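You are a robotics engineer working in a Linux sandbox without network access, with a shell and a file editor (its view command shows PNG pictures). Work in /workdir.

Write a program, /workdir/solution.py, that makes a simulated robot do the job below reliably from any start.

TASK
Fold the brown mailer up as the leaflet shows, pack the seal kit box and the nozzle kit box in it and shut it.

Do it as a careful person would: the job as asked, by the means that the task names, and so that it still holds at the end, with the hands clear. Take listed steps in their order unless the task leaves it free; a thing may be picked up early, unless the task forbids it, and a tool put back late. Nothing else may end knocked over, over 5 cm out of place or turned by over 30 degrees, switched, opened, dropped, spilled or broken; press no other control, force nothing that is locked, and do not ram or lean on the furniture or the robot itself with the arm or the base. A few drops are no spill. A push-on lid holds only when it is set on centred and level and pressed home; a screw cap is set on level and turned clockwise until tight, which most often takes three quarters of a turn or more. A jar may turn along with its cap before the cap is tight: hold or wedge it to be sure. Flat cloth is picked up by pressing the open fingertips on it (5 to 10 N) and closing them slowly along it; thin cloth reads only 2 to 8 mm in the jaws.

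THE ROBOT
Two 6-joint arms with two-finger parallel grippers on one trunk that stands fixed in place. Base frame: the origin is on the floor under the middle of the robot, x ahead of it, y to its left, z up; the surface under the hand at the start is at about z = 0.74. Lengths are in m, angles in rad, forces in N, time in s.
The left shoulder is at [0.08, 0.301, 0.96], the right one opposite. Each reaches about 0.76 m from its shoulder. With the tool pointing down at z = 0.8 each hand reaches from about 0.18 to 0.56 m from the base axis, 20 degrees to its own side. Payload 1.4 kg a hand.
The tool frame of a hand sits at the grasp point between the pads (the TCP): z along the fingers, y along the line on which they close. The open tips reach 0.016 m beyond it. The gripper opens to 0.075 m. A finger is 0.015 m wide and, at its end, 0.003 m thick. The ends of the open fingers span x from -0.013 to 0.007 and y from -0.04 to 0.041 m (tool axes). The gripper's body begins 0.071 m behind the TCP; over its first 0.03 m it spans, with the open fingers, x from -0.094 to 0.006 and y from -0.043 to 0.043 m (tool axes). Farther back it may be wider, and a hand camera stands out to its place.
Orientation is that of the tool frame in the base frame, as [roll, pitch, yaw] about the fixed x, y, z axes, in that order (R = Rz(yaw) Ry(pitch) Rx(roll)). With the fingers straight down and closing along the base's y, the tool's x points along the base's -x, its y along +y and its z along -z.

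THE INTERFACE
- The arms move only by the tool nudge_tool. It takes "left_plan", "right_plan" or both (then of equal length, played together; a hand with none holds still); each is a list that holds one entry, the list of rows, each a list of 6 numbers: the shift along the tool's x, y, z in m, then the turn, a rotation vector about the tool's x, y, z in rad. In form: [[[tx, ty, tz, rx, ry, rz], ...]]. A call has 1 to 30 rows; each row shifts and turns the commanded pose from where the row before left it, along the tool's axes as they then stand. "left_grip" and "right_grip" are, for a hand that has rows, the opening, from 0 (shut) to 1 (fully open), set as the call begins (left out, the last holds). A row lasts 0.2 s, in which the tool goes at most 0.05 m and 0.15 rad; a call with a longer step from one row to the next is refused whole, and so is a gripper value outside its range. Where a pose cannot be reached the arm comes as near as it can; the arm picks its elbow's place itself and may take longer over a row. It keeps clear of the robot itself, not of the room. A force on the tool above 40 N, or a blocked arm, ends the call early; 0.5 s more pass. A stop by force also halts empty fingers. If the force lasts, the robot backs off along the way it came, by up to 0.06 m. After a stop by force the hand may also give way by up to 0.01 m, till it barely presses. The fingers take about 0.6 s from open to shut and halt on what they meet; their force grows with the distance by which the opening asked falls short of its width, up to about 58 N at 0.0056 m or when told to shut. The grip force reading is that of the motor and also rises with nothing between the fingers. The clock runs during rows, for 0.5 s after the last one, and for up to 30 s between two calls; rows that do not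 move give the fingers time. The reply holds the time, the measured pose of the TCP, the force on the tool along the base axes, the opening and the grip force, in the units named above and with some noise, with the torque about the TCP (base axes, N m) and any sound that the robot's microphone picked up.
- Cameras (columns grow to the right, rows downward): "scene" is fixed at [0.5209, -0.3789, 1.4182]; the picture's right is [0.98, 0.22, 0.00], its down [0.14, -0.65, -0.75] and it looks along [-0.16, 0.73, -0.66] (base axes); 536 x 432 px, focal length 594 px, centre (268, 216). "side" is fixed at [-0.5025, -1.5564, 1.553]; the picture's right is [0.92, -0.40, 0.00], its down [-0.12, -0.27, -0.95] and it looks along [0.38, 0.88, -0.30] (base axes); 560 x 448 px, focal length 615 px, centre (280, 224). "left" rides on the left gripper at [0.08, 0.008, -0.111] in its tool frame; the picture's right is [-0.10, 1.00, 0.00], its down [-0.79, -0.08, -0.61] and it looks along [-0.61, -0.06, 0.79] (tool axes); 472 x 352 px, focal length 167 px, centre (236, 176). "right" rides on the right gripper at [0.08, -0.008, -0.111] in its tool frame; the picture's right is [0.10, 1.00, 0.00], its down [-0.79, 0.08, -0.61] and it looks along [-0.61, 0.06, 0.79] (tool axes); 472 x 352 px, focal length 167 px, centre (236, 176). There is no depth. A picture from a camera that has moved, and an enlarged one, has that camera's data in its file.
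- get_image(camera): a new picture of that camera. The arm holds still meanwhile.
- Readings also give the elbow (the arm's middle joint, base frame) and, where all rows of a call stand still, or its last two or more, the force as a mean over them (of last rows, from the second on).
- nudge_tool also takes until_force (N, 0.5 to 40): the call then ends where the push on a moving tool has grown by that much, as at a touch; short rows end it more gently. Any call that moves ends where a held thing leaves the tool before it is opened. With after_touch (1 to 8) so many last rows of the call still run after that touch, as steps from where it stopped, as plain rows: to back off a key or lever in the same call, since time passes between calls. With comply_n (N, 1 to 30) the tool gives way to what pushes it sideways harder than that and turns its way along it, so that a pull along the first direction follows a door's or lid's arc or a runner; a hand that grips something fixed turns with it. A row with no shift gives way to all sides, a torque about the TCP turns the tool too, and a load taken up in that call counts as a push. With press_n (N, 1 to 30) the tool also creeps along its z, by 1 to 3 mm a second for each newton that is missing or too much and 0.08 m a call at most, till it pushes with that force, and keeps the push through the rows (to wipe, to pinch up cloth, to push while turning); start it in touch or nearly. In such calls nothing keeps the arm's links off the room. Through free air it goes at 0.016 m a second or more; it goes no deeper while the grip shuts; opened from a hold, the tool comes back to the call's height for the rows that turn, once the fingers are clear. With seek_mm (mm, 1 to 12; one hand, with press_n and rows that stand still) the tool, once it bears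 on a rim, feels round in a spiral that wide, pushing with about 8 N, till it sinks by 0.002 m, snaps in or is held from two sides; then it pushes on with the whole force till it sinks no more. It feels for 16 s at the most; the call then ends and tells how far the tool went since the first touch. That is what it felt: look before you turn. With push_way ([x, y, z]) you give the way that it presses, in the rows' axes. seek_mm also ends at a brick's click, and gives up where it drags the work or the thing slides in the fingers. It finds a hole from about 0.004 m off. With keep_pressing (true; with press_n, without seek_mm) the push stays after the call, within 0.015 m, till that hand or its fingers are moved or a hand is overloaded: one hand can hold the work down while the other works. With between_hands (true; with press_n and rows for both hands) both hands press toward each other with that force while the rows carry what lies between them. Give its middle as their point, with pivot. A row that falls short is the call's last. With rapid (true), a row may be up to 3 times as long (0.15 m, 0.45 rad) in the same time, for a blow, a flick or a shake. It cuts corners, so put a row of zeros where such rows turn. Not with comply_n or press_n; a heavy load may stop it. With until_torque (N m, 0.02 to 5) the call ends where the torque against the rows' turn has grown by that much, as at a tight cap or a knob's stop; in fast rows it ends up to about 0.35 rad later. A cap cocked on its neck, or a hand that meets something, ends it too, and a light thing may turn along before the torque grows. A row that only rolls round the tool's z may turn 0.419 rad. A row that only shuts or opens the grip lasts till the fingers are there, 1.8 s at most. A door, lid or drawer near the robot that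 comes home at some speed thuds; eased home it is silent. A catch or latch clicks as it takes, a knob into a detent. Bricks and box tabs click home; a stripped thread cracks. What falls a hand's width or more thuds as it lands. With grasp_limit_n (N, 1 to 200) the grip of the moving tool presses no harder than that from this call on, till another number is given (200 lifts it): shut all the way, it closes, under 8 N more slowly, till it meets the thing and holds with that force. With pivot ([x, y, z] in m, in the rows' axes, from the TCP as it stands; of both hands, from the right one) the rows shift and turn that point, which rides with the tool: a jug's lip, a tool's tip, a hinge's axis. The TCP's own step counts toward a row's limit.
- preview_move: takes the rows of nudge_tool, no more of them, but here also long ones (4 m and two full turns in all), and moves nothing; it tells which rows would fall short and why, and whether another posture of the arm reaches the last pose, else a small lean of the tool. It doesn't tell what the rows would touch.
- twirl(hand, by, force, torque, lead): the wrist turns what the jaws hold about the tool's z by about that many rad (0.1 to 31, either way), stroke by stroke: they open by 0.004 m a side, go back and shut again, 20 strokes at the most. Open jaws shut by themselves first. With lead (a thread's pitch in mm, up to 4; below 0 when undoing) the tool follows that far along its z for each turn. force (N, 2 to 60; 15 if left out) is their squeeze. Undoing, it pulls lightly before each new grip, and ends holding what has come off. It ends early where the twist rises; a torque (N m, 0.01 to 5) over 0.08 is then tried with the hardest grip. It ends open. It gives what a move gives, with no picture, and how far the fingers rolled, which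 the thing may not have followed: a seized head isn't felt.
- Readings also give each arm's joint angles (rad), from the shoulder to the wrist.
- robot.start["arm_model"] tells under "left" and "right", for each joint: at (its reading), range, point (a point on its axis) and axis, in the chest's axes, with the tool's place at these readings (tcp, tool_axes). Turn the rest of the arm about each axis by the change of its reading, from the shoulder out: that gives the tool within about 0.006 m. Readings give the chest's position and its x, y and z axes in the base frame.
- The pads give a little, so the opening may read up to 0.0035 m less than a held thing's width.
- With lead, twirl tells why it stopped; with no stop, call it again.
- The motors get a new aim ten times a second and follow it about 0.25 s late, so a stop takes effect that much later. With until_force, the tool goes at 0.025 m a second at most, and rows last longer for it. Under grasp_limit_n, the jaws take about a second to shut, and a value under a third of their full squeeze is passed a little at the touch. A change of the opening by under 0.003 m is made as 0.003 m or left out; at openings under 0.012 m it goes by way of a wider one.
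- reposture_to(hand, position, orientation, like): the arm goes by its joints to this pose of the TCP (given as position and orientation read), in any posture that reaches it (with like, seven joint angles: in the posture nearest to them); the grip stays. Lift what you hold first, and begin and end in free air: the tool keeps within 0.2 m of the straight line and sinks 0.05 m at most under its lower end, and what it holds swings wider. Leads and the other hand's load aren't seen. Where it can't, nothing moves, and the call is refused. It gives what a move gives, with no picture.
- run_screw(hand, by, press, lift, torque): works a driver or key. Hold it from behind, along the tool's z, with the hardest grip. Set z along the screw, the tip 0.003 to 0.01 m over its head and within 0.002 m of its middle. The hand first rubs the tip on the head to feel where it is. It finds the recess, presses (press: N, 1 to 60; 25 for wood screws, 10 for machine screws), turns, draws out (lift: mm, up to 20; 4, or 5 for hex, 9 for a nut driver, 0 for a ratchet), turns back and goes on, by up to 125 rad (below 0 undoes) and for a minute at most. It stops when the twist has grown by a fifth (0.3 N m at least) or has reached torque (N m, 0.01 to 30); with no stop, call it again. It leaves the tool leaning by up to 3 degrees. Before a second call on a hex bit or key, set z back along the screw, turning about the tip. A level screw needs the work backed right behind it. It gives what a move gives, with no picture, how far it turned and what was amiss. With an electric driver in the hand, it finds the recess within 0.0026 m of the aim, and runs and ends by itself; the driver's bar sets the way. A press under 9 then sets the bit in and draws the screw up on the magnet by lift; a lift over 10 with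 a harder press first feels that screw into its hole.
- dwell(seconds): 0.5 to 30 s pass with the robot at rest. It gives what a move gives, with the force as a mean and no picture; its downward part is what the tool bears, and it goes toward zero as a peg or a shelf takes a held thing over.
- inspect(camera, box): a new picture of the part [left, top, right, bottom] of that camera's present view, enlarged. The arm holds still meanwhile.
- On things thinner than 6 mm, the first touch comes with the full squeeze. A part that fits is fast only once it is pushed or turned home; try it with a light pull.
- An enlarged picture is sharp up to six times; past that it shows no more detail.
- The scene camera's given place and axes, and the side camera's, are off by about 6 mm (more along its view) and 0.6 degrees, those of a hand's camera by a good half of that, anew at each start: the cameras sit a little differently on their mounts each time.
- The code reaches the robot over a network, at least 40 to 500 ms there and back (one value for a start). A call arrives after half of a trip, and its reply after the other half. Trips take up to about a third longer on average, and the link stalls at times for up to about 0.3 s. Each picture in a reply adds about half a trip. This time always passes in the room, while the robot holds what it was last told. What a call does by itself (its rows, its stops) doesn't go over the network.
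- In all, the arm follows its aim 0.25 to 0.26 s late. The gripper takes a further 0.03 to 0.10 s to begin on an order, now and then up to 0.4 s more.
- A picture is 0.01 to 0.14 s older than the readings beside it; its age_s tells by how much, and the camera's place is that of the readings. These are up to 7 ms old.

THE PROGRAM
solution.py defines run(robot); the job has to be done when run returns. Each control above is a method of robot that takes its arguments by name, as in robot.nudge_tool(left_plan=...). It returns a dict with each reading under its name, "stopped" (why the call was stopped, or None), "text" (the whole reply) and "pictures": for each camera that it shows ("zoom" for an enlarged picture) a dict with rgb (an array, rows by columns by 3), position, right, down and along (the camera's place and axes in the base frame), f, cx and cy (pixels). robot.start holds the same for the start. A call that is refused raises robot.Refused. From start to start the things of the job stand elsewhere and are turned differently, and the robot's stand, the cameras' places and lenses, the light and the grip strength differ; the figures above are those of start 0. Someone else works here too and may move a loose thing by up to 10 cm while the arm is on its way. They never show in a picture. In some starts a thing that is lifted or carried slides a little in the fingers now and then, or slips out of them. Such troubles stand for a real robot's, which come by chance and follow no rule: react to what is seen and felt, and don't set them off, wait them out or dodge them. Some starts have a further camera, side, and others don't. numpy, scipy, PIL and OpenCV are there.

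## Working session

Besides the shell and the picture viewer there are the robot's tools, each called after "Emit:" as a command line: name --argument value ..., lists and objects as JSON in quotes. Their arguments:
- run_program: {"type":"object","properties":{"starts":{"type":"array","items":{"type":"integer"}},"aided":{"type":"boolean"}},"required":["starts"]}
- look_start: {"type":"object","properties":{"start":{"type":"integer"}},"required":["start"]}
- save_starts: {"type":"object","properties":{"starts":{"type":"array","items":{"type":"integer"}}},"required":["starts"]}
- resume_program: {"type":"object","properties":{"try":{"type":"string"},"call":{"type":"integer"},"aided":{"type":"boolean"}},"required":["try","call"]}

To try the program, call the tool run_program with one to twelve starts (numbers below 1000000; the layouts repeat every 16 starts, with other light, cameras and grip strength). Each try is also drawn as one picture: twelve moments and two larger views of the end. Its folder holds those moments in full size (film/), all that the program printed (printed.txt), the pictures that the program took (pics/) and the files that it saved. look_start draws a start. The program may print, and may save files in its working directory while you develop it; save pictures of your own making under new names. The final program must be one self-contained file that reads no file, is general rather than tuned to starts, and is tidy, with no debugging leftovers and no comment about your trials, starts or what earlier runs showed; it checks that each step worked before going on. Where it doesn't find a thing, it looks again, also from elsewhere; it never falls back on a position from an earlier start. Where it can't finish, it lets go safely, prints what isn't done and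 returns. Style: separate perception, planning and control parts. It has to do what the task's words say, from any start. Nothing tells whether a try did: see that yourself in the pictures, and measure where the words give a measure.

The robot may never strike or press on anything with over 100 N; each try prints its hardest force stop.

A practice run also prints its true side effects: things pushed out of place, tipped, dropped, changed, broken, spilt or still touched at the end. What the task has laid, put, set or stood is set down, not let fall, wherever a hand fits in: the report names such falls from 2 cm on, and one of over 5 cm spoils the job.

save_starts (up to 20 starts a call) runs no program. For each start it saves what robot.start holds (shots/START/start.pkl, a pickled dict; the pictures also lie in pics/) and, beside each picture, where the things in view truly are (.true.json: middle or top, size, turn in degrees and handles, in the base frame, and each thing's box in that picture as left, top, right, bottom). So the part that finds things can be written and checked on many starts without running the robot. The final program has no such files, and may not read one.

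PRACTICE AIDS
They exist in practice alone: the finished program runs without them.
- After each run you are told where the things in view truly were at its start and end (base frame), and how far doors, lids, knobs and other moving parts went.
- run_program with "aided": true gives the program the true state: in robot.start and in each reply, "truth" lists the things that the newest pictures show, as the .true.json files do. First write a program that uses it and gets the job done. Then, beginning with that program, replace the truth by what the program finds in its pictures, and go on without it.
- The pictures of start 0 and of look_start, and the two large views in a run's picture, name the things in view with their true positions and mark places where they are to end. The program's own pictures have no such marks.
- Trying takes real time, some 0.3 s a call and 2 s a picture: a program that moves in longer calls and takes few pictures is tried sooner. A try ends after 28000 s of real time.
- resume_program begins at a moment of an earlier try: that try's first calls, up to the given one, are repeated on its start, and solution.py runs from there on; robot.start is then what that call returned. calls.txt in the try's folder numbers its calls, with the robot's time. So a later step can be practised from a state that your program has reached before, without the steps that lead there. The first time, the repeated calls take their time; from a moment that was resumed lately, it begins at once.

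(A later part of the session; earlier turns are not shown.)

```bash
cd /workdir && cat p/j_job.py dev/harness.py b.py
```

```text
# ======================================================================================
# The job
# ======================================================================================

PARKED = {hand: pose((270, -MIRROR[hand] * 360, 1000), TOOL_DOWN) for hand in HANDS}


class Job:
    def __init__(self, arms, scene):
        self.arms, self.scene = arms, scene

    def park(self, *hands):
        for hand in hands:
            if apart(self.arms.last[hand].tool, PARKED[hand])[0] > 5:
                self.arms.travel(hand, PARKED[hand], self.arms.opening(hand), self.scene)

    def roll_up(self, roll, wait=10, squeeze=9, press=22):
        arms, mailer = self.arms, self.scene.mailer
        _, hand, stroke = choose([(roll, roll.strokes(self.scene.angles))], self.scene)
        notes = stroke.first_notes()
        log('roll', roll.flap, hand, notes, stroke.cost)

        def way(lean, opening, height=0.0, force=press, pull=0.0):
            tool, pin = roll.tool(notes, lean, opening, height)
            return Way(mailer @ tool, -force * Z - pull * mailer[:3, :3] @ PANELS[roll.flap].out, pin)

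        roll = replace(roll, rest=self.scene.angles[roll.flap])
        self.park(OTHER[hand])
        arms.travel(hand, way(-3.5, FULL_OPENING, 12).tool, FULL_OPENING, self.scene)
        for _ in range(7):
            flat = roll.rest < 8
            leans = (-3.5, 0, 3, 6, 10, 18, 26, min(34, roll.lean)) if flat else np.linspace(0, roll.lean, 7)
            arms.move({hand: [way(leans[0], FULL_OPENING, force=0), way(leans[0], FULL_OPENING)]}, step=5)
            ways = [way(lean, roll.opening(lean, roll.carried(lean)) - 3, pull=3) for lean in leans]
            arms.move({hand: ways[:1]}, rest=5, openings={hand: 48 if flat else 0}, grasp_limit_n=squeeze)
            w0 = arms.opening(hand)
            arms.move({hand: ways[1:]}, swing=2.5 if flat else 4.5, rest=1)
            self.tips(hand, f'rest {roll.rest:.0f} w0 {w0:.1f}')
            bend = roll.carried(leans[-1]) if arms.opening(hand) > 50 or not flat else 0
            if bend - leans[-1] > 40 and roll.end > 120:
                arms.move({hand: [way(roll.lean, BOARD)]}, step=10, rest=2, grasp_limit_n=2 * squeeze)
                if arms.opening(hand) < 20:
                    bend = roll.end
            if bend >= roll.end:
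                arms.wait(wait)
                self.snap('held')
            arms.move({hand: [way(leans[-1] * .9, FULL_OPENING, 0, press / 2)]}, step=15, rest=1, openings={hand: FULL_OPENING},
                      grasp_limit_n=200)
            arms.move({hand: [way(leans[-1] * .6, FULL_OPENING, 0, 4), way(leans[-1] * .3, FULL_OPENING, 6, 0)]})
            roll = replace(roll, rest=max(roll.rest, sprung_back(bend) * (1 if bend >= roll.end else .85)))
            if bend >= roll.end:
                break
        self.scene.angles[roll.flap] = roll.rest
        self.look()
        self.snap('released')

    def hold_down(self, hand, hold, press=14):
        tool, at = self.scene.mailer @ hold.tools[0, 0], hold.notes["at"][0]
        self.arms.travel(hand, pose(10 * Z) @ tool, hold.openings[0, 0], self.scene)
        self.arms.move({hand: [Way(tool, at=at), Way(tool, -press * Z, at)]}, step=5)

    def hold_wall(self, hand, hold):
        tool = self.scene.mailer @ hold.tools[0, 0]
        self.arms.travel(hand, tool @ pose(-40 * Z), hold.openings[0, 0], self.scene)
        self.arms.move({hand: [Way(tool)]})
        self.arms.grip(hand, 0, 40, rest=5)
        self.arms.move({hand: [Way(tool, -8 * Z)]})

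    def release_wall(self, hand):
        tool = self.arms.last[hand].tool
        self.arms.move({hand: [Way(tool)]}, rest=1)
        self.arms.grip(hand, 22)
        self.arms.move({hand: [Way(tool @ pose(-40 * Z))]})

    def let_go(self, hand):
        tool = self.arms.last[hand].tool
        self.arms.move({hand: [Way(tool), Way(pose(10 * Z) @ tool)]})

    def sweep(self, sweep, spots, wait=10, beyond=10, watch=0, press=0, hold_force=14):
        arms, mailer, start = self.arms, self.scene.mailer, sweep.angles[sweep.flap]
        strokes = sweep.strokes()
        hand, stroke, hold = choose_pair(strokes, (pins(spots, strokes.states[1::2]) if spots else wall_pinches(strokes.states[1::2])), self.scene)
        notes = {name: values[0] for name, values in stroke.notes.items()}
        log('sweep', sweep.flap, hand, notes['spot'], notes['follow'], 'z', notes['axes'][:3, 2], 'x', notes['axes'][:3, 0], stroke.cost, 'hold', place_of(hold.tools[0, 0]), hold.tools[0, 0, :3, 0], hold.cost)

        def way(angle, gap=0.0):
            return Way(mailer @ sweep.tool(notes, angle, gap), mailer[:3, :3] @ sweep.force(notes, angle))

        self.park(*HANDS)
        self.hold_down(OTHER[hand], hold, hold_force) if spots else self.hold_wall(OTHER[hand], hold)
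        arms.travel(hand, way(start, 8).tool, 0, self.scene)
        self.info('ready')
        path = np.linspace(start, sweep.end + beyond, 13)
        for part in np.array_split(path, watch or 1):
            arms.move({hand: [way(angle) for angle in part]}, step=5)
            if watch: self.snap(f'{part[-1]:.0f}')
        if press:
            self.snap('over')
            normal = unit(mailer[:3, :3] @ sweep.normal(sweep.end) - 3 * Z)
            arms.move({hand: [Way(way(sweep.end + 8).tool, press * normal)]}, rest=4)
            arms.move({hand: [Way(way(sweep.end).tool, press * .6 * normal)]})
        arms.wait(wait)
        self.snap('held')
        back = [Way(way(angle).tool) for angle in np.linspace(sweep.end, sprung_back(sweep.end), 4)]
        arms.move({hand: back + [Way(way(sprung_back(sweep.end), 8).tool)]}, step=5)
        self.scene.angles[sweep.flap] = sprung_back(sweep.end)
        self.look()
        self.snap('released')
        self.let_go(OTHER[hand]) if spots else self.release_wall(OTHER[hand])

    def tuck_in(self):
        arms, mailer, tuck = self.arms, self.scene.mailer, Tuck(dict(self.scene.angles))
        _, hand, stroke = choose([(tuck, tuck.strokes())], self.scene)
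        notes = stroke.first_notes()
        log('tuck', hand, notes, stroke.cost, stroke.openings[0])
        self.park(OTHER[hand])
        arms.travel(hand, mailer @ stroke.tools[0, 0], stroke.openings[0, 0], self.scene)
        bias = np.zeros(3)
        for station in tuck.stations():
            tool, opening, at = tuck.tool(notes, station)
            arms.move({hand: [Way(pose(bias) @ mailer @ tool, -station[4] * (Z + .25 * (20 < station[0] < 80) * mailer[:3, 1]), at)]}, step=7, swing=5, rest=1, openings={hand: opening}, grasp_limit_n=200)
            bias = np.clip(bias + .5 * Z * (apply(mailer @ tool, at) - apply(arms.tool(hand), at)), -6, 6)
            self.snap(str(np.round(station[:2])))
            log('   bias', bias @ mailer[:3, :3])
        self.scene.angles.update(tuck.state(station))
        arms.move({hand: [Way(mailer @ tool, -12 * Z, at)]})
        arms.wait(10)
        self.snap('pressed')
        arms.move({hand: [Way(mailer @ tool), Way(mailer @ stroke.tools[0, -1])]})
        self.snap('released')
        self.look()

    def hoist(self, watch=0):
        arms, mailer, hoist = self.arms, self.scene.mailer, Hoist(dict(self.scene.angles))
        strokes = hoist.strokes(0) + hoist.strokes(12) + hoist.strokes(-10)
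        spots = [(s * x, y, BOARD, (x - 130) / 20 - y / 100) for s in (1, -1) for x in (130, 138) for y in (-32, -18)]
        hand, stroke, hold = choose_pair(strokes, pins(spots, strokes.states[6:10]), self.scene)
        notes = stroke.first_notes()
        log('hoist', hand, notes, stroke.cost, 'hold', place_of(hold.tools[0, 0]), hold.tools[0, 0, :3, 0], hold.tools[0, 0, :3, 2], hold.cost)
        stations = hoist.stations(notes["lean"])
        ways = [Way(mailer @ hoist.tool(notes, station), mailer[:3, :3] @ hoist.force(station), (TUCK_END - TUCK_Y - hoist.DEPTH) * Z) for station in stations]
        self.park(*HANDS)
        self.hold_down(OTHER[hand], hold, 18)
        arms.travel(hand, mailer @ stroke.tools[0, 0], stroke.openings[0, 0], self.scene)
        arms.move({hand: ways[:1]})
        arms.grip(hand, 0, rest=4)
        if arms.opening(hand) < .8 and 'DRY' not in globals():
            raise Trouble("the tuck flap is not in the hand")
        for k in range(1, len(ways)):
            arms.move({hand: ways[k:k + 1]}, step=10, swing=5)
            if watch and k in (1, 3, 5, 7, 8): self.snap(str(stations[k][:3]))
            if k == hoist.FARTHEST:
                arms.wait(10)
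        arms.grip(hand, stroke.openings[0, -1])
        arms.move({hand: [Way(mailer @ stroke.tools[0, -1])]})
        self.scene.angles.update(back=82, lid=0, tuck=0)
        self.let_go(OTHER[hand])
        self.look()
        self.snap('released')

    def stand_wall(self, wall):
        arms, mailer = self.arms, self.scene.mailer
        side, hand, stroke = choose([(side, ear_holds(wall, side, self.scene.angles)) for side in SIDES], self.scene)
        above, grip, half, upright, away = mailer @ stroke.tools[0]
        log('stand', wall, side, hand, stroke.first_notes(), stroke.cost)
        self.park(OTHER[hand])
        arms.travel(hand, above, stroke.openings[0, 0], self.scene)
        arms.move({hand: [Way(grip)]})
        arms.grip(hand, 0, 40, rest=5)
        self.snap('on', ('scene',))
        arms.move({hand: [Way(grip, -4 * Z), Way(half, -4 * Z), Way(upright, -4 * Z)]}, swing=4, rest=5)
        self.snap('upright', ('scene',))
        arms.move({hand: [Way(upright)]})
        arms.grip(hand, stroke.openings[0, -1])
        arms.move({hand: [Way(away)]})
        self.scene.angles.update(stroke.states[-1], **{wall: 87})
        self.snap('up')

    def wrap_side(self, side, watch=()):
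        arms, mailer, wrap = self.arms, self.scene.mailer, Wrap(side, dict(self.scene.angles))
        strokes = wrap.strokes()
        hand, stroke, hold = choose_pair(strokes, wall_pinches(strokes.states[2::3]), self.scene, until=-1)
        notes = stroke.first_notes()
        log('wrap', side, hand, notes, stroke.cost, 'hold', place_of(hold.tools[0, 0]), hold.tools[0, 0, :3, 0], hold.tools[0, 0, :3, 2], hold.cost)
        self.park(*HANDS)
        self.hold_wall(OTHER[hand], hold)
        clicks = arms.clicks
        arms.travel(hand, mailer @ stroke.tools[0, 0], 0, self.scene)
        arms.move({hand: [Way(mailer @ stroke.tools[0, 1])]})
        for k, station in enumerate(wrap.stations()):
            tool, opening = wrap.tool(notes, station)
            arms.move({hand: [Way(mailer @ tool, mailer[:3, :3] @ wrap.force(station))]}, step=9, rest=int(station[1] > 140),
                      openings={hand: opening}, grasp_limit_n=200)
            if k in (13, 15,): self.snap(str(np.round(station[:2])), watch)
        arms.grip(hand, 0, 25)
        self.snap('pinched', watch)
        self.scene.angles.update(wrap.state(station))
        self.release_wall(OTHER[hand])
        self.park(OTHER[hand])
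        pinch = inverse(mailer) @ arms.tool(hand)
        for angle, moment in ((0, 0), (3, 800), (6, 1400), (9, 1600), (12, 1700), (15, 1800), (18, 1900)):
            if arms.clicks > clicks:
                break
            arms.move({hand: [Way(mailer @ wrap.rolled(pinch, angle), -10 * Z, moment=-SIDES[side] * moment * mailer[:3, 1])]}, swing=2, rest=2)
        arms.move({hand: [Way(arms.tool(hand))]}, rest=2, openings={hand: arms.opening(hand) + 14}, grasp_limit_n=200)
        self.snap('open', watch)
        arms.move({hand: [Way(arms.last[hand].tool @ pose(-85 * Z))]})
        self.look()

    def press_ridge(self, side):
        holds = pins([(SIDES[side] * 83, y, 67, abs(y) / 50) for y in (0, -10, 10)], [self.scene.angles])
        holds.cost += 2 * (1 - np.abs(holds.tools[:, 0, 0, 0]))
        _, hand, hold = choose([(side, holds)], self.scene)
        self.park(OTHER[hand])
        self.hold_down(hand, hold, 16)
        self.arms.wait(1)
        self.tips(hand, 'ridge')
        self.snap('ridge', ('scene',))
        self.let_go(hand)
        self.look()

    def pack(self, kit, level):
        arms, scene = self.arms, self.scene
        _, hand, move = choose([(kit, kit_moves(kit, level, scene))], scene)
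        above, grasp, over, placed, _, _ = scene.mailer @ move.tools[0]
        log('pack', hand, move.first_notes(), move.cost)
        self.park(OTHER[hand])
        arms.travel(hand, above, FULL_OPENING, scene)
        arms.move({hand: [Way(grasp)]}, rest=1)
        arms.grip(hand, 0, 20, rest=6)
        self.tips(hand, 'grasped')
        arms.move({hand: [Way(pose(30 * Z) @ grasp)]}, rest=3)
        self.tips(hand, 'lifted')
        arms.travel(hand, over, kit.size[1], scene, (kit.solid(), inverse(grasp) @ kit.place))
        arms.move({hand: [Way(pose(20 * Z) @ placed), Way(placed, -2 * Z)]}, step=6, rest=2)
        self.snap('placed', ('scene',))
        arms.move({hand: [Way(placed)]}, rest=3, openings={hand: move.openings[0, 4]})
        arms.move({hand: [Way(pose(20 * Z) @ placed), Way(over)]})
        kit.place = placed @ inverse(grasp) @ kit.place
        scene.contents = np.vstack([scene.contents, apply(inverse(scene.mailer) @ kit.place, kit.solid().points)])

    def lead(self, routes, watch=()):
        """Takes the mailer by its front wall along the first of the routes that an arm can follow."""
        arms, start = self.arms, self.scene.mailer
        places, hand, hold = choose_hold(routes, self.scene)
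        above, grip, (upright, away) = *hold.tools[0, :2], start @ hold.tools[0, -2:]
        log('lead', hand, hold.first_notes(), hold.cost)
        self.park(OTHER[hand])
        arms.travel(hand, start @ above, hold.openings[0, 0], self.scene)
        arms.move({hand: [Way(start @ grip)]})
        arms.grip(hand, 0, 40, rest=5)
        for k, part in enumerate(np.split(places, watch)):
            arms.move({hand: [Way(start @ place @ grip) for place in part]}, step=10, swing=4, rest=3)
            if watch: self.snap(f'part {k}', ('scene',))
        self.scene.mailer = start @ places[-1]
        arms.move({hand: [Way(upright, -3 * Z)]}, swing=4, rest=3)
        arms.move({hand: [Way(upright)]})
        arms.grip(hand, hold.openings[0, 0])
        arms.move({hand: [Way(away)]})
        self.snap('led')
        self.look()

    def carry(self, goal):
        start = self.scene.mailer
        self.lead([[inverse(start) @ blend(start, goal, t) for t in np.linspace(0, part, 6)] for part in (1, .7, .5, .3)])

    def rock(self, side):
        self.lead([[rocked(side, part * most) for part in (0, .25, .5, .75, 1, .75, .5, .25, 0)] for most in (56, 48, 42)], (5,))
        self.scene.angles[side + " outer"] = max(self.scene.angles[side + " outer"], 15)
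# ---------------- development harness (aided) ----------------
import pickle,base64,zlib,time,traceback
np.set_printoptions(precision=1,suppress=True,linewidth=200,legacy='1.25')
LOG=open('log.txt','w')
def log(*a): print(*[round(float(x),2) if isinstance(x,(float,np.floating)) else x for x in a],file=LOG,flush=True)
TNAME={'front wall':'front','back wall':'back','lid':'lid','tuck flap':'tuck'}
for _s in SIDES: TNAME.update({f'{_s} front ear':f'{_s} front ear',f'{_s} back ear':f'{_s} back ear',f'{_s} outer wall':f'{_s} outer',f'{_s} wall top':f'{_s} top',f'{_s} inner wall':f'{_s} inner',f'{_s} lid wing':f'{_s} wing'})
def short(n): return ''.join(w[0] for w in n.split()) if ' ' in n else n
class Dev:
    c=(0,70,80); half=210; n=0; k=0; things={}; tilt=0; cams={}
_call=Arms.call
def call(self,name,**kw):
    r=_call(self,name,**kw); Dev.n+=1
    extra=[l for l in r['text'].split('\n') if not l.startswith(('time','left_','right_','chest','stops so')) and 'joints allow' not in l]
    if extra and name in('nudge_tool','dwell'): log('   !',Dev.n,' | '.join(extra)[:300])
    return r
Arms.call=call
def absorb(truth,scene):
    pts=[];M=None
    for t in truth:
        n=t['name']
        if n=='brown mailer': M=t
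        elif n[13:] in TNAME:
            p=TNAME[n[13:]]; scene.angles[p]=t['now']
            if p in('front','back','left outer','right outer','left top','right top','lid','tuck'): pts.append((p,np.array(t['pivot'])*1000))
        elif 'mailer' not in n and 'centre' in t: Dev.things[n if 'kit' in n else n+str(np.round(t['centre'][:2],2))]=t
    if M is None: return
    P=panel_poses(scene.angles); Dev.tilt=M['tilt']
    A=np.array([[0,0,0]]+[apply(P[p],PANELS[p].pivot) for p,_ in pts]); B=np.array([np.array(M['centre'])*1000]+[b for _,b in pts])
    x=least_squares(lambda x:np.r_[(apply(on_table(*x),A)-B)[:,:2].ravel(),wrap(x[2]-M['yaw'])],[*B[0,:2],M['yaw']],loss='soft_l1').x
    scene.mailer=on_table(*x)
def true_kit(n):
    t=Dev.things[n+' kit box']; return Kit(tuple(np.array(t['size'])*1000),on_table(*np.array(t['centre'][:2])*1000,t['yaw']))
def true_ground(without='-'):
    C=Ground.centres(); H=np.zeros(Ground.SHAPE)
    for n,t in Dev.things.items():
        if without in n or 'leaflet' in n or 'kit' in n and t['foot_top_z'][0]>.7415: continue
        d=(C-np.array(t['centre'][:2])*1000)@turn(Z,t['yaw'])[:2,:2]
        H[(abs(d)<np.array(t['size'][:2])*500+3).all(-1)]=t['foot_top_z'][1]*1000-740
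    u=C@unit(vec(1,-1)); H=np.maximum(H,np.clip((u-LEAF)*3.5,0,270))
    return Ground(H,u>LEAF-455)
LEAF=630
def look(self):
    tr=[]
    for c in Dev.cams: tr+=self.arms.call('get_image',camera=c)['truth']
    T,f,W,H=Dev.cams['scene']; d=apply(inverse(T)@self.scene.mailer,vec(0,30,50)); u=vec(W,H)/2+f*d[:2]/d[2]; hw=f*150/d[2]
    tr+=self.arms.call('inspect',camera='scene',box=[int(max(0,u[0]-hw)),int(max(0,u[1]-hw*.8)),int(min(W,u[0]+hw)),int(min(H,u[1]+hw*.8))])['truth']
    absorb(tr,self.scene); self.scene.ground=true_ground()
def info(self,lab=''):
    a=self.arms; Mi=inverse(self.scene.mailer)
    log(f'[{Dev.n}]',lab,*[f"{h[0].upper()} {place_of(Mi@a.tool(h))} err{Mi[:3,:3]@place_of(a.tool(h)-a.last[h].tool)} F{Mi[:3,:3]@a.reading[h+'_contact_force']} w{a.opening(h):.1f}" for h in HANDS if a.tool(h)[2,3]<990])
def snap(self,lab,cams=('side',),c=None,half=None):
    c,half=c or Dev.c,half or Dev.half
    self.info(lab); sc=Scene(self.scene.mailer,{},None); tr=[]
    for cam in cams:
        if cam in HANDS: r=self.arms.call('get_image',camera=cam); im=r['pictures'][cam]['rgb']
        else:
            T,f,W,H=Dev.cams[cam]; d=apply(inverse(T)@self.scene.mailer,vec(*c)); u=vec(W,H)/2+f*d[:2]/d[2]; hw=f*half/d[2]
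            r=self.arms.call('inspect',camera=cam,box=[int(max(0,u[0]-hw)),int(max(0,u[1]-hw*.8)),int(min(W,u[0]+hw)),int(min(H,u[1]+hw*.8))]); im=r['pictures']['zoom']['rgb']
        im=cv2.resize(im,(480,384),interpolation=cv2.INTER_AREA); cv2.putText(im,f'{Dev.n} {lab}',(4,18),0,.6,(255,255,0),2)
        cv2.imwrite(f's{Dev.k:03d}.png',im[...,::-1]); Dev.k+=1; tr+=r.get('truth',[])
    absorb(tr,sc); D=inverse(self.scene.mailer)@sc.mailer
    log('      ',f'dM={np.r_[place_of(D)[:2],yaw_of(D)]} tilt={Dev.tilt}',' '.join(f'{short(k)}={v:.0f}' for k,v in sc.angles.items() if abs(v)>.9))
def save(self,name):
    a=self.arms
    pickle.dump(dict(n=Dev.n,things=Dev.things,cams=Dev.cams,aim=a.aim,last={h:w.__dict__ for h,w in a.last.items()},models={h:m.__dict__ for h,m in a.models.items()},
        mailer=self.scene.mailer,angles=self.scene.angles,contents=self.scene.contents,w={h:a.opening(h) for h in HANDS}),open(name+'.st','wb'))
    M=self.scene.mailer; log('SAVED',name,'call',Dev.n,'mailer',np.r_[place_of(M)[:2],yaw_of(M)])
Job.look,Job.info,Job.snap,Job.save=look,info,snap,save
def setup(robot):
    if STATE:
        d=pickle.loads(zlib.decompress(base64.b64decode(STATE))); a=Arms.__new__(Arms); a.robot,a.reading,a.clicks=robot,robot.start,0
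        Dev.n,Dev.things,Dev.cams=d['n'],d['things'],d['cams']; a.aim=d['aim']; a.last={h:Way(**w) for h,w in d['last'].items()}; a.models={}
        for h,m in d['models'].items(): a.models[h]=ArmModel(h,None); a.models[h].__dict__.update(m)
        j=Job(a,Scene(d['mailer'],d['angles'],true_ground(),d['contents']))
        if 'left_position' not in a.reading: a.wait(.5)
        return j
    a=Arms(robot)
    for h in HANDS:
        x,cp,cR=map(np.array,MODELS[h]); x[6:9]*=1000; x[11:13]*=1000; x[19:22]*=1000
        a.models[h]=ArmModel(h,pose(cp*1000-16*Z,cR)); a.models[h].values=x; a.last[h]=Way(a.tool(h))
    Dev.cams={k:(picture_pose(p),p['f'],p['rgb'].shape[1],p['rgb'].shape[0]) for k,p in robot.start['pictures'].items() if k not in HANDS}
    s=Scene(None,dict.fromkeys(PANELS,0.),None); absorb(robot.start['truth'],s); s.ground=true_ground()
    return Job(a,s)
def run(robot):
    j=setup(robot); t=time.time()
    try: main(j)
    except Exception as e: log('ABORT',traceback.format_exc()[-500:] if not isinstance(e,Trouble) else e); j.snap('abort',('side','scene'))
    log('took',time.time()-t)
def zoom(self,lab,cam,c,half):
    """close view round mailer-frame point c, with any camera"""
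    if cam in HANDS:
        T=self.arms.models[cam].camera(self.arms.joints(cam)); f,W,H=167,472,352
    else: T,f,W,H=Dev.cams[cam]
    d=apply(inverse(T)@self.scene.mailer,vec(*c)); u=vec(W,H)/2+f*d[:2]/d[2]; hw=f*half/d[2]
    r=self.arms.call('inspect',camera=cam,box=[int(max(0,u[0]-hw)),int(max(0,u[1]-hw*.8)),int(min(W,u[0]+hw)),int(min(H,u[1]+hw*.8))]); im=r['pictures']['zoom']['rgb']
    im=cv2.resize(im,(480,384),interpolation=cv2.INTER_AREA); cv2.putText(im,f'{Dev.n} {lab}',(4,18),0,.6,(255,255,0),2)
    cv2.imwrite(f's{Dev.k:03d}.png',im[...,::-1]); Dev.k+=1
    log('      ',' '.join(f"{short(TNAME[t['name'][13:]])}={t['now']:.1f}" for t in r.get('truth',[]) if t['name'][13:] in TNAME and abs(t['now'])>.5))
Job.zoom=zoom
def tips(self,hand,lab=''):
    a=self.arms; T=inverse(self.scene.mailer)@a.tool(hand); w=a.opening(hand)
    log(f'[{Dev.n}]',lab,'tips',apply(T,(0,w/2,0)),apply(T,(0,-w/2,0)),'z',T[:3,2]*57.3,'w',w,'g',a.reading[hand+'_grasp_force'],'F',np.array(a.reading[hand+'_contact_force']))
Job.tips=tips
def peek(self,hand,target,places):
    """move hand so that its camera is at one of the places (mailer frame) and sees target"""
    a=self.arms; axes,lean=attitudes(60); mount=a.models[hand].mount
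    p,w=(v.astype(int) for v in grid(range(len(places)),range(len(axes))))
    cam=vec(*places)[p]; tools=pose(cam-apply(axes[w],place_of(mount)),axes[w])
    d=unit(((vec(*target)-cam)[:,None]@(tools@mount)[:,:3,:3])[:,0]); ok=(d[:,2]>.8)&(d[:,1]<.12)
    s=Strokes(tools[:,None],75,[self.scene.angles],p*.3+(1-d[:,2]))[ok]; s=within_reach(s,hand,self.scene.mailer)
    r=Router(hand,75.,self.scene,a.points(OTHER[hand])); c=r.clearance(solve(hand,self.scene.mailer@s.tools[:,0])); s=s[c>16].best(1)
    log('peek',ok.sum(),(c>16).sum(),place_of(s.tools[0,0]@mount))
    a.travel(hand,self.scene.mailer@s.tools[0,0],75,self.scene)
Job.peek=peek
#!/usr/bin/env python3
"""b.py EXP [state] : p/*.py + dev/harness.py + dev/EXP.py -> solution.py"""
import sys,pickle,base64,zlib,py_compile,glob,os
src=''.join(open(f).read() for f in sorted(glob.glob('/workdir/p/[a-z]_*.py')))
S=pickle.load(open('/workdir/w/models.pkl','rb')); st=int(os.environ.get('ST',9))
src+='MODELS='+repr({h:[a.tolist() for a in S[st,h]] for h in('left','right')})+'\n'
src+='STATE='+(repr(base64.b64encode(zlib.compress(open(sys.argv[2],'rb').read()))) if len(sys.argv)>2 else 'None')+'\n'
open('/workdir/solution.py','w').write(src+open('/workdir/dev/harness.py').read()+open(f'/workdir/dev/{sys.argv[1]}.py').read()); py_compile.compile('/workdir/solution.py',doraise=True)
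```

```bash
cd /workdir && cat dry.py && for f in dev/e6.py dev/e13.py dev/e15.py dev/e16.py dev/e17.py; do echo "## $f"; cat $f; done; ls dev; cat src/vis0.py; cat src/cal.py
```

```text
#!/usr/bin/env python3
"""kinematic dry run of solution.py (card does not move unless EXPECT sets it)"""
import sys,pickle,os
os.chdir('/tmp'); exec(compile(open('/workdir/solution.py').read(),'/workdir/solution.py','exec'))
sys.path.insert(0,'/workdir/w'); import truth
class Fake:
    class Refused(Exception): pass
    def __init__(s,st):
        s.start=pickle.load(open(f'/workdir/shots/{st}/start.pkl','rb')); s.start['truth']=list(truth.things(st).values()); s.w={h:.075 for h in HANDS}
        s.c={h:pose(np.array(s.start[h+'_position'])*1000,Rotation.from_euler('xyz',s.start[h+'_orientation']).as_matrix()) for h in HANDS}
        if STATE:
            d=pickle.loads(zlib.decompress(base64.b64decode(STATE))); s.c={h:d['aim'][h]@pose(-16*Z) for h in HANDS}; s.w={h:w/1000 for h,w in d['w'].items()}; s.start.update(s.rep())
    def rep(s):
        r={'truth':[],'stopped':None,'text':'time','pictures':{k:{'rgb':np.zeros((10,10,3),'u1')} for k in('zoom','left','right','scene','side')}}
        for h in HANDS: r.update({h+'_position':place_of(s.c[h])/1000,h+'_orientation':Rotation.from_matrix(s.c[h][:3,:3]).as_euler('xyz'),h+'_contact_force':[0,0,0],h+'_moment':[0,0,0],h+'_gripper_width':s.w[h],h+'_grasp_force':0})
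        return r
    def nudge_tool(s,**k):
        for h in HANDS:
            if h+'_grip' in k: s.w[h]=k[h+'_grip']*.075
            for row in k.get(h+'_plan',[[]])[0]: s.c[h]=s.c[h]@pose(np.array(row[:3])*1000,from_rotvec(row[3:]))
        return s.rep()
    def __getattr__(s,n): return lambda **k: s.rep()
DRY=True
run(Fake(int(os.environ.get('ST',9))))
print(''.join(l for l in open('/tmp/log.txt') if not l.startswith(('[','     '))))
## dev/e6.py
def main(j):
    Dev.c,Dev.half=(0,0,60),190
    for w,y in(('front',-104),('back',104)):
        j.sweep(Sweep(w,((60,y),(-60,y),(25,y),(-25,y)),148,dict(j.scene.angles)),[(s*x,yy,3,0) for s in(1,-1) for x in(130,140) for yy in(-32,-18,0,18,32)],beyond=0,press=18,hold_force=18); j.look(); j.save(w)
    Dev.c,Dev.half=(0,0,60),150
    j.carry(on_table(400,-15,-92)); j.save('carried')
    for name in ('left back ear','right back ear','right front ear','left front ear'):
        s=SIDES[name.split()[0]]; y=-1 if 'front' in name else 1
        spots=[(-s*x,yy,3,x/200) for x in(35,55,70) for yy in (-20,-5,10)]
        j.sweep(Sweep(name,((s*122,63*y),(s*122,70*y)),140,dict(j.scene.angles)),spots); j.look()
    j.park(*HANDS); j.save('ears')
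    Dev.c,Dev.half=(0,0,70),220
    j.rock('left'); j.rock('right'); j.save('rocked')
    Dev.c,Dev.half=(-90,0,50),130
    j.stand_wall('back'); j.park(*HANDS); j.look(); j.save('stood')
    j.wrap_side('left',[(x,y,3,(x+20)/150) for x in(30,50) for y in(-38,-20,0,20)],('scene',)); j.park(*HANDS); j.snap('side',('side','scene')); j.save('left')
## dev/e13.py
def main(j):
    Dev.c,Dev.half=(0,0,70),220
    j.rock('left'); j.rock('right')
    Dev.c,Dev.half=(-90,0,50),130
    j.stand_wall('back'); j.park(*HANDS); j.look(); j.save('stood'); Dev.k=20
    arms,mailer,wrap=j.arms,j.scene.mailer,Wrap('left',dict(j.scene.angles))
    def see(l): j.zoom(l,'right',(-76,0,14),40); j.tips('left')
    strokes=wrap.strokes(); spots=[(x,y,3,(x+20)/150) for x in(30,50) for y in(-38,-20,0,20)]
    hand,stroke,hold=choose_pair(strokes,pins(spots,strokes.states[2::3]),j.scene); notes=stroke.first_notes(); log(notes)
    j.hold_down(OTHER[hand],hold)
    arms.travel(hand,mailer@stroke.tools[0,0],0,j.scene); arms.move({hand:[Way(mailer@stroke.tools[0,1])]})
    for k,station in enumerate(wrap.stations()):
        tool,opening=wrap.tool(notes,station)
        arms.move({hand:[Way(mailer@tool,mailer[:3,:3]@wrap.force(station))]},step=9,openings={hand:opening},grasp_limit_n=200)
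        if k in(9,11,13): j.snap(str(station[1]),('scene',))
        if k==14:
            j.scene.angles.update(wrap.state(station)); j.let_go('right')
            j.peek('right',(-80,0,3),[(x,y,z) for z in(90,110,130,150) for x in(60,90,120) for y in(0,-30,30)]); j.save('f150')
        if k>=14: see(str(station[1]))
    arms.move({hand:[Way(mailer@tool,-5*Z)]},openings={hand:0},rest=4,grasp_limit_n=30); see('pinch'); j.save('pinch')
    c=vec(-89.5,0,65)
    for a in(7,14,20):
        arms.move({'left':[Way(mailer@pose(c)@turn(Y,a)@pose(-c)@tool,-6*Z)]},rest=2,swing=2.5); see(str(a))
    for w in(18,24,34): arms.grip('left',w); see(f'w{w}')
## dev/e15.py
def main(j):
    for side,s in SIDES.items():
        Dev.c,Dev.half=(90*s,0,50),130
        j.wrap_side(side,('scene',)); j.press_ridge(side); j.park(*HANDS); j.look(); j.save(side)
    j.snap('done',('scene','side'),(0,0,60),170)
## dev/e16.py
def main(j):
    Dev.c,Dev.half=(0,0,50),150
    for n,level in(('seal',0),('nozzle',20)):
        k=true_kit(n); log(k.size,Dev.things[n+' kit box']); j.scene.ground=true_ground(n+' kit'); j.pack(k,level); j.park(*HANDS); j.look(); j.snap(n,('scene',))
    j.save('packed')
## dev/e17.py
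def why(st,scene):
    for h in HANDS:
        a=within_reach(st,h,scene.mailer); b=clear_of_room(a,h,scene) if len(a) else a; c=clear_of_card(b,h,scene.contents) if len(b) else b; d=arm_clear_of_card(c.best(300),h,scene) if len(c) else c
        log(h,len(st),'card-only',len(clear_of_card(st,h,scene.contents)),'reach',len(a),'room',len(b),'card',len(c),'arm',len(d))
def detail(st,scene,h,which):
    for k in which:
        out=[]
        for n,state in enumerate(st.states):
            T=st.tools[k,n]; q=solve(h,scene.mailer@T); parts=finger_parts(T,st.openings[k,n])+[(PALM[h],T)]
            d=min((float(sol.distance(pl,card_points(state,[p]))),p,'fFP'[i]) for p in PANELS for i,(sol,pl) in enumerate(parts) if i==2 or p not in st.held+st.touched)
            out.append(f'{d[0]:.0f}{d[2]}:{short(d[1])} j{joint_margin(q):.2f}@{np.minimum(q-JOINT_LOW,JOINT_HIGH-q).argmin()}')
        log({n:np.round(v[k],1).tolist() for n,v in st.notes.items() if v.ndim<3},' | '.join(out))
def main(j):
    Dev.c,Dev.half=(0,0,100),170
    why(Tuck(dict(j.scene.angles)).strokes(),j.scene)
    j.tuck_in(); j.park(*HANDS); j.snap('end',('scene','side'))
d1.py
dbg.py
e1.py
e10.py
e11.py
e12.py
e13.py
e14.py
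e15.py
e16.py
e17.py
e2.py
e3.py
e4.py
e5.py
e6.py
e7.py
e8.py
e9.py
harness.py
import cv2
from scipy.optimize import least_squares
from scipy.ndimage import map_coordinates
TZ=.74
HALF=np.array([(0,271),(51.5,271),(58.8,269.3),(66,264.5),(70.6,257.5),(72.3,250),(72.3,214.5),(77.5,214.5),(77.5,208),
 (130.6,188.5),(130.6,159.5),(121.8,146.5),(113,136),(103.7,127.7),(92.5,120.7),(84,118.1),(77.5,117.6),(77.5,114.6),(85.3,114.6),(85.3,112.3),
 (107,111),(131.8,96.5),(131.8,58.7),(128,54.7),(131,53),(151.5,53),(151.5,48.6),(218.4,45.6),(218.4,10.5),(221.2,8),(221.2,-8),(218.4,-10.5),
 (218.4,-45.6),(151.5,-48.6),(151.5,-53),(131,-53),(128,-54.7),(131.8,-58.7),(131.8,-96.5),(107,-111),(85.3,-112.3),(85.3,-114.6),(11,-114.6),
 (9.5,-109.1),(5.5,-105.1),(0,-103.6)])/1000
OUTLINE=np.vstack([HALF,HALF[-2:0:-1]*[-1,1]])
class Cam:
    def __init__(s,p):
        s.rgb=p['rgb']; s.f=p['f']; s.c=np.array([p['cx'],p['cy']])-.5; s.p=np.array(p['position'],float)
        U,_,V=np.linalg.svd(np.c_[p['right'],p['down'],p['along']]); s.R=U@V
    def proj(s,P,p=None,R=None):
        d=(P-(s.p if p is None else p))@(s.R if R is None else R)
        return s.c+s.f*d[...,:2]/np.maximum(d[...,2:],1e-3)
def samples(poly,step=.005):
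    P=[];T=[]
    for a,b in zip(poly,np.roll(poly,-1,0)):
        L=np.linalg.norm(b-a)
        if L<.006: continue
        n=max(1,int((L-.003)/step))
        for t in (.0015+(np.arange(n)+.5)/n*(L-.003)): P.append(a+(b-a)*t/L);T.append((b-a)/L)
    return np.array(P),np.array(T)
def fit_flat(cam,M,Mp,ranges=(24,16,10,6,4,3,3)):
    """camera pose from the flat blank at pose (M, Mp)."""
    S,T=samples(OUTLINE); P=np.c_[S,np.full(len(S),.003)]@M.T+Mp; T=np.c_[T,0*T[:,0]]@M.T
    im=cam.rgb.astype('f4'); F=cv2.GaussianBlur(im[...,0]-im[...,2],(0,0),.6); G=im.sum(2)
    H,W=F.shape; p,R=cam.p.copy(),cam.R.copy()
    for rg in ranges:
        u=cam.proj(P,p,R); t=cam.proj(P+T*1e-4,p,R)-u; t/=np.linalg.norm(t,axis=1)[:,None]+1e-12; n=np.c_[t[:,1],-t[:,0]]
        k=np.arange(-rg-2,rg+2.1,.5); q=u[:,None]+k[:,None]*n[:,None]
        v=map_coordinates(F,[q[...,1],q[...,0]],order=1,mode='nearest')
        g=v[:,:-4]-v[:,4:]; kk=k[2:-2]; g=g*((v[:,4:]<5)&(v[:,:-4]>10))
        i=np.clip((g*np.exp(-.5*(kk/rg)**2)).argmax(1),2,len(kk)-3); a=np.arange(len(u))
        gg=(v[:,:-4]-v[:,4:]); w=np.stack([np.maximum(gg[a,i+j],0)**2 for j in range(-2,3)],1)+1e-9
        d=kk[i]+(w@np.arange(-2,3)*.5)/w.sum(1)
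        o=u+(d+3)[:,None]*n
        ok=(g[a,i]>20)&(u[:,0]>3)&(u[:,0]<W-4)&(u[:,1]>3)&(u[:,1]<H-4)&(map_coordinates(F,[o[:,1],o[:,0]],order=1)<-12)&((P-p)@R[:,2]>.02)
        tg=(u+d[:,None]*n)[ok]
        def res(x):
            return np.r_[((cam.proj(P[ok],p+x[:3],Rot.from_rotvec(x[3:]).as_matrix()@R)-tg)*n[ok]).sum(1),(p+x[:3]-cam.p)/.02]
        r=least_squares(res,np.zeros(6),loss='cauchy',f_scale=max(.5,rg/6),x_scale=.01)
        p=p+r.x[:3];R=Rot.from_rotvec(r.x[3:]).as_matrix()@R
    return p,R,int(ok.sum()),float(np.median(abs(r.fun)))
def grav(h,q):
    s=1 if h=='right' else -1
    p,R,pts=fk(h,q); A=Rz(s*q[0]); B=A@Ry(q[1]+q[2]+q[3]-np.pi)
    ax=np.array([[0,0,s],A[:,1],A[:,1],A[:,1],-s*B[:,0],s*R[:,2]])
    o=np.array([SH[h],pts[0],pts[1],pts[2],pts[3],pts[3]])
    t=np.zeros(6)
    for m,c,k in [(1.2,(o[1]+o[2])/2,2),(1.0,(o[2]+o[3])/2,3),(.45,(o[3]+o[4])/2,4),(.4,o[4],5),(.7,p+R@[-.04,0,-.09],6)]:
        t[:k]+=(np.cross(c-o[:k],[0,0,-9.81*m])*ax[:k]).sum(1)
    return t
PRI=np.r_[[.05]*6,[.012]*3,[.015]*2,[.002]*2,[.001,.001,.003,.004],[.0015]*2,[.004]*3,[.006]*3]
MEAN=np.r_[[0]*6,[0]*3,0,-.012,-.0017,-.002,.0005,0,.004,.003,.002,.001,[0]*6]
HYS=np.array([.0018,.0006,.0006,.0006,.001,0])
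class Model:
    def __init__(s,h): s.h=h; s.x=MEAN.copy(); s.tip=np.zeros(3)
    def true(s,q,x=None,t=None,mv=0):
        x=s.x if x is None else x; h=s.h; t=grav(h,q) if t is None else t
        q=q+x[:6]-HYS*mv; q[1:5]+=x[13:17]*(t[1:5]-[7,5,0,0]); q[3:5]+=x[17:19]*np.tanh(t[3:5]/.03)
        g=1 if h=='right' else -1
        A=Rx(x[9])@Ry(x[10])@Rz(g*q[0])
        B=A@Ry(q[1]+q[2]+q[3]-np.pi)
        p=SH[h]+x[6:9]+A@([.02,0,0]+Ry(q[1])@[0,0,L1+x[11]]+Ry(q[1]+q[2]-np.pi/2)@[.245+x[12],0,.06])+B@[0,0,-.074]
        R=B@Rx(-g*(q[4]-np.pi/2))@Rz(-g*q[5])@R0
        return p-R@(WT-s.tip),R
    def cam(s,q,x=None,t=None,mv=0):
        x=s.x if x is None else x; p,R=s.true(q,x,t,mv)
        return p+R@(s.cp+x[19:22]-s.tip),R@s.cR@Rot.from_rotvec(x[22:25]).as_matrix()
    def fit(s,obs):
        """obs: (q, mv, cam p, cam R)"""
        T=[grav(s.h,o[0]) for o in obs]; tip=s.cR.T@-s.cp
        def res(v):
            r=[]
            for (q,mv,P,R),t in zip(obs,T):
                a,A=s.cam(q,MEAN+v*PRI,t,mv); r.append(np.r_[(a+A@tip-P-R@tip)*1000,Rot.from_matrix(A@R.T).as_rotvec()*200])
            return np.r_[np.ravel(r)/.6,v]
        r=least_squares(res,np.zeros(len(PRI))); s.x=MEAN+r.x*PRI
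        return r.fun[:6*len(obs)].reshape(-1,6)*.6
    def command(s,p,R,F=np.zeros(3)):
        """pose to command for the true pose"""
        cp,cR=p.copy(),R.copy()
        for _ in range(4):
            q,m=ik(s.h,cp,cR)
            a,A=s.true(q); b,B,_=fk(s.h,q); cp=b+p-a; cR=R@A.T@B
        if F.any():
            cp,cR,_=fk(s.h,q+jac(s.h,q).T@F/KP)
        return cp,cR,m
KP=np.array([80,80,80,10,10,10.])
def jac(h,q):
    s=1 if h=='right' else -1
    p,R,pts=fk(h,q); A=Rz(s*q[0]); B=A@Ry(q[1]+q[2]+q[3]-np.pi)
    ax=np.array([[0,0,s],A[:,1],A[:,1],A[:,1],-s*B[:,0],s*R[:,2]])
    o=np.array([SH[h],pts[0],pts[1],pts[2],pts[3],pts[3]])
    return np.cross(ax,p+R[:,2]*.014-o).T
```

```bash
cd /workdir && python3 w/maps.py; ls w; ls shots/0 shots/0/pics; cat shots/9/pics/000_scene.true.json | head -c 3000
```

```text
a.png
all_left.png
all_right.png
all_scene.png
all_side.png
b.png
cal.pkl
e1.py
fmap.py
geo.py
grip.py
k0.py
kits.py
leaf.png
lib.py
maps.py
models.pkl
ortho.png
ortho.py
ortho_raw.png
outline.py
p_ctx9
prev.pkl
probe_fit.py
probe_gen.py
probe_res.pkl
probes.pkl
t1.py
t2.py
t3.py
t4.py
t5.py
t6.py
t7.py
t8.py
truth.py
u1.py
u2.py
u3.py
u4.py
u5.py
u6.py
shots/0:
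pics
start.pkl

shots/0/pics:
000_left.json
000_left.png
000_left.true.json
000_right.json
000_right.png
000_right.true.json
000_scene.json
000_scene.png
000_scene.true.json
000_side.json
000_side.png
000_side.true.json
{"time_s": 0.0, "things": [{"name": "brown mailer", "centre": [0.389, -0.088, 0.741], "size": [0.176, 0.103, 0.003], "yaw": -99.0, "tilt": 0, "foot_top_z": [0.74, 0.743], "box": [247, 230, 353, 317]}, {"name": "seal kit box", "centre": [0.572, 0.161, 0.75], "size": [0.085, 0.048, 0.02], "yaw": -174.0, "tilt": 0, "foot_top_z": [0.74, 0.76], "box": [112, 255, 162, 304]}, {"name": "brown mailer inside", "top": [0.393, -0.089, 0.743], "size": [0.132, 0.076], "yaw": -99.0}, {"name": "nozzle kit box", "centre": [0.255, -0.316, 0.75], "size": [0.095, 0.042, 0.02], "yaw": -52.0, "tilt": 0, "foot_top_z": [0.74, 0.76], "box": [419, 225, 447, 276]}, {"name": "brown mailer right wall top", "centre": [0.365, -0.241, 0.741], "moves": "turns", "axis": [-0.99, 0.16, 0.0], "pivot": [0.366, -0.238, 0.741], "now": -0.0, "shut_open": [90.0, 0.0], "box": [350, 216, 381, 254]}, {"name": "brown mailer right inner wall", "centre": [0.36, -0.275, 0.741], "handles": [[0.356, -0.298, 0.741]], "moves": "turns", "axis": [-0.99, 0.16, 0.0], "pivot": [0.365, -0.244, 0.741], "now": -0.0, "shut_open": [90.0, 0.0], "box": [352, 203, 405, 253]}, {"name": "brown mailer right front ear", "centre": [0.292, -0.182, 0.741], "handles": [[0.293, -0.199, 0.741]], "moves": "turns", "axis": [-0.99, 0.16, 0.0], "pivot": [0.293, -0.159, 0.741], "now": -0.0, "shut_open": [90.0, 0.0], "box": [353, 263, 385, 298]}, {"name": "brown mailer right outer wall", "centre": [0.371, -0.207, 0.741], "moves": "turns", "axis": [-0.99, 0.16, 0.0], "pivot": [0.376, -0.175, 0.741], "now": -0.0, "shut_open": [90.0, 0.0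], "box": [323, 215, 380, 271]}, {"name": "brown mailer right back ear", "centre": [0.453, -0.207, 0.741], "handles": [[0.447, -0.223, 0.741]], "moves": "turns", "axis": [-0.99, 0.16, 0.0], "pivot": [0.459, -0.185, 0.741], "now": 0.0, "shut_open": [90.0, 0.0], "box": [306, 204, 339, 230]}, {"name": "brown mailer front wall", "centre": [0.308, -0.075, 0.741], "moves": "turns", "axis": [0.16, 0.99, 0.0], "pivot": [0.338, -0.08, 0.741], "now": 0.0, "shut_open": [90.0, 0.0], "box": [276, 272, 371, 345]}, {"name": "inlet valve", "centre": [0.182, -0.37, 0.753], "size": [0.02, 0.02, 0.026], "yaw": -135.0, "tilt": 0, "foot_top_z": [0.74, 0.766], "box": [474, 253, 487, 267]}, {"name": "inlet valve", "centre": [0.224, -0.412, 0.753], "size": [0.02, 0.02, 0.026], "yaw": -110.0, "tilt": 0, "foot_top_z": [0.74, 0.766], "box": [471, 226, 484, 239]}, {"name": "brown mailer back wall", "centre": [0.471, -0.101, 0.741], "moves": "turns", "axis": [-0.16, -0.99, 0.0], "pivot": [0.44, -0.096, 0.741], "now": -0.0, "shut_open": [90.0, 0.0], "box": [232, 207, 322, 271]}, {"name": "inlet valve", "centre": [0.267, -0.455, 0.753], "size": [0.02, 0.02, 0.026], "yaw": -85.0, "tilt": 0, "foot_top_z": [0.74, 0.766], "box": [468, 203, 479, 213]}, {"name": "brown mailer right lid wing", "centre": [0.536, -0.213, 0.741], "handles": [[0.542, -0.237, 0.741]], "moves": "turns", "axis": [-0.99, 0.16, 0.0], "pivot": [0.538, -0.19, 0.
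```

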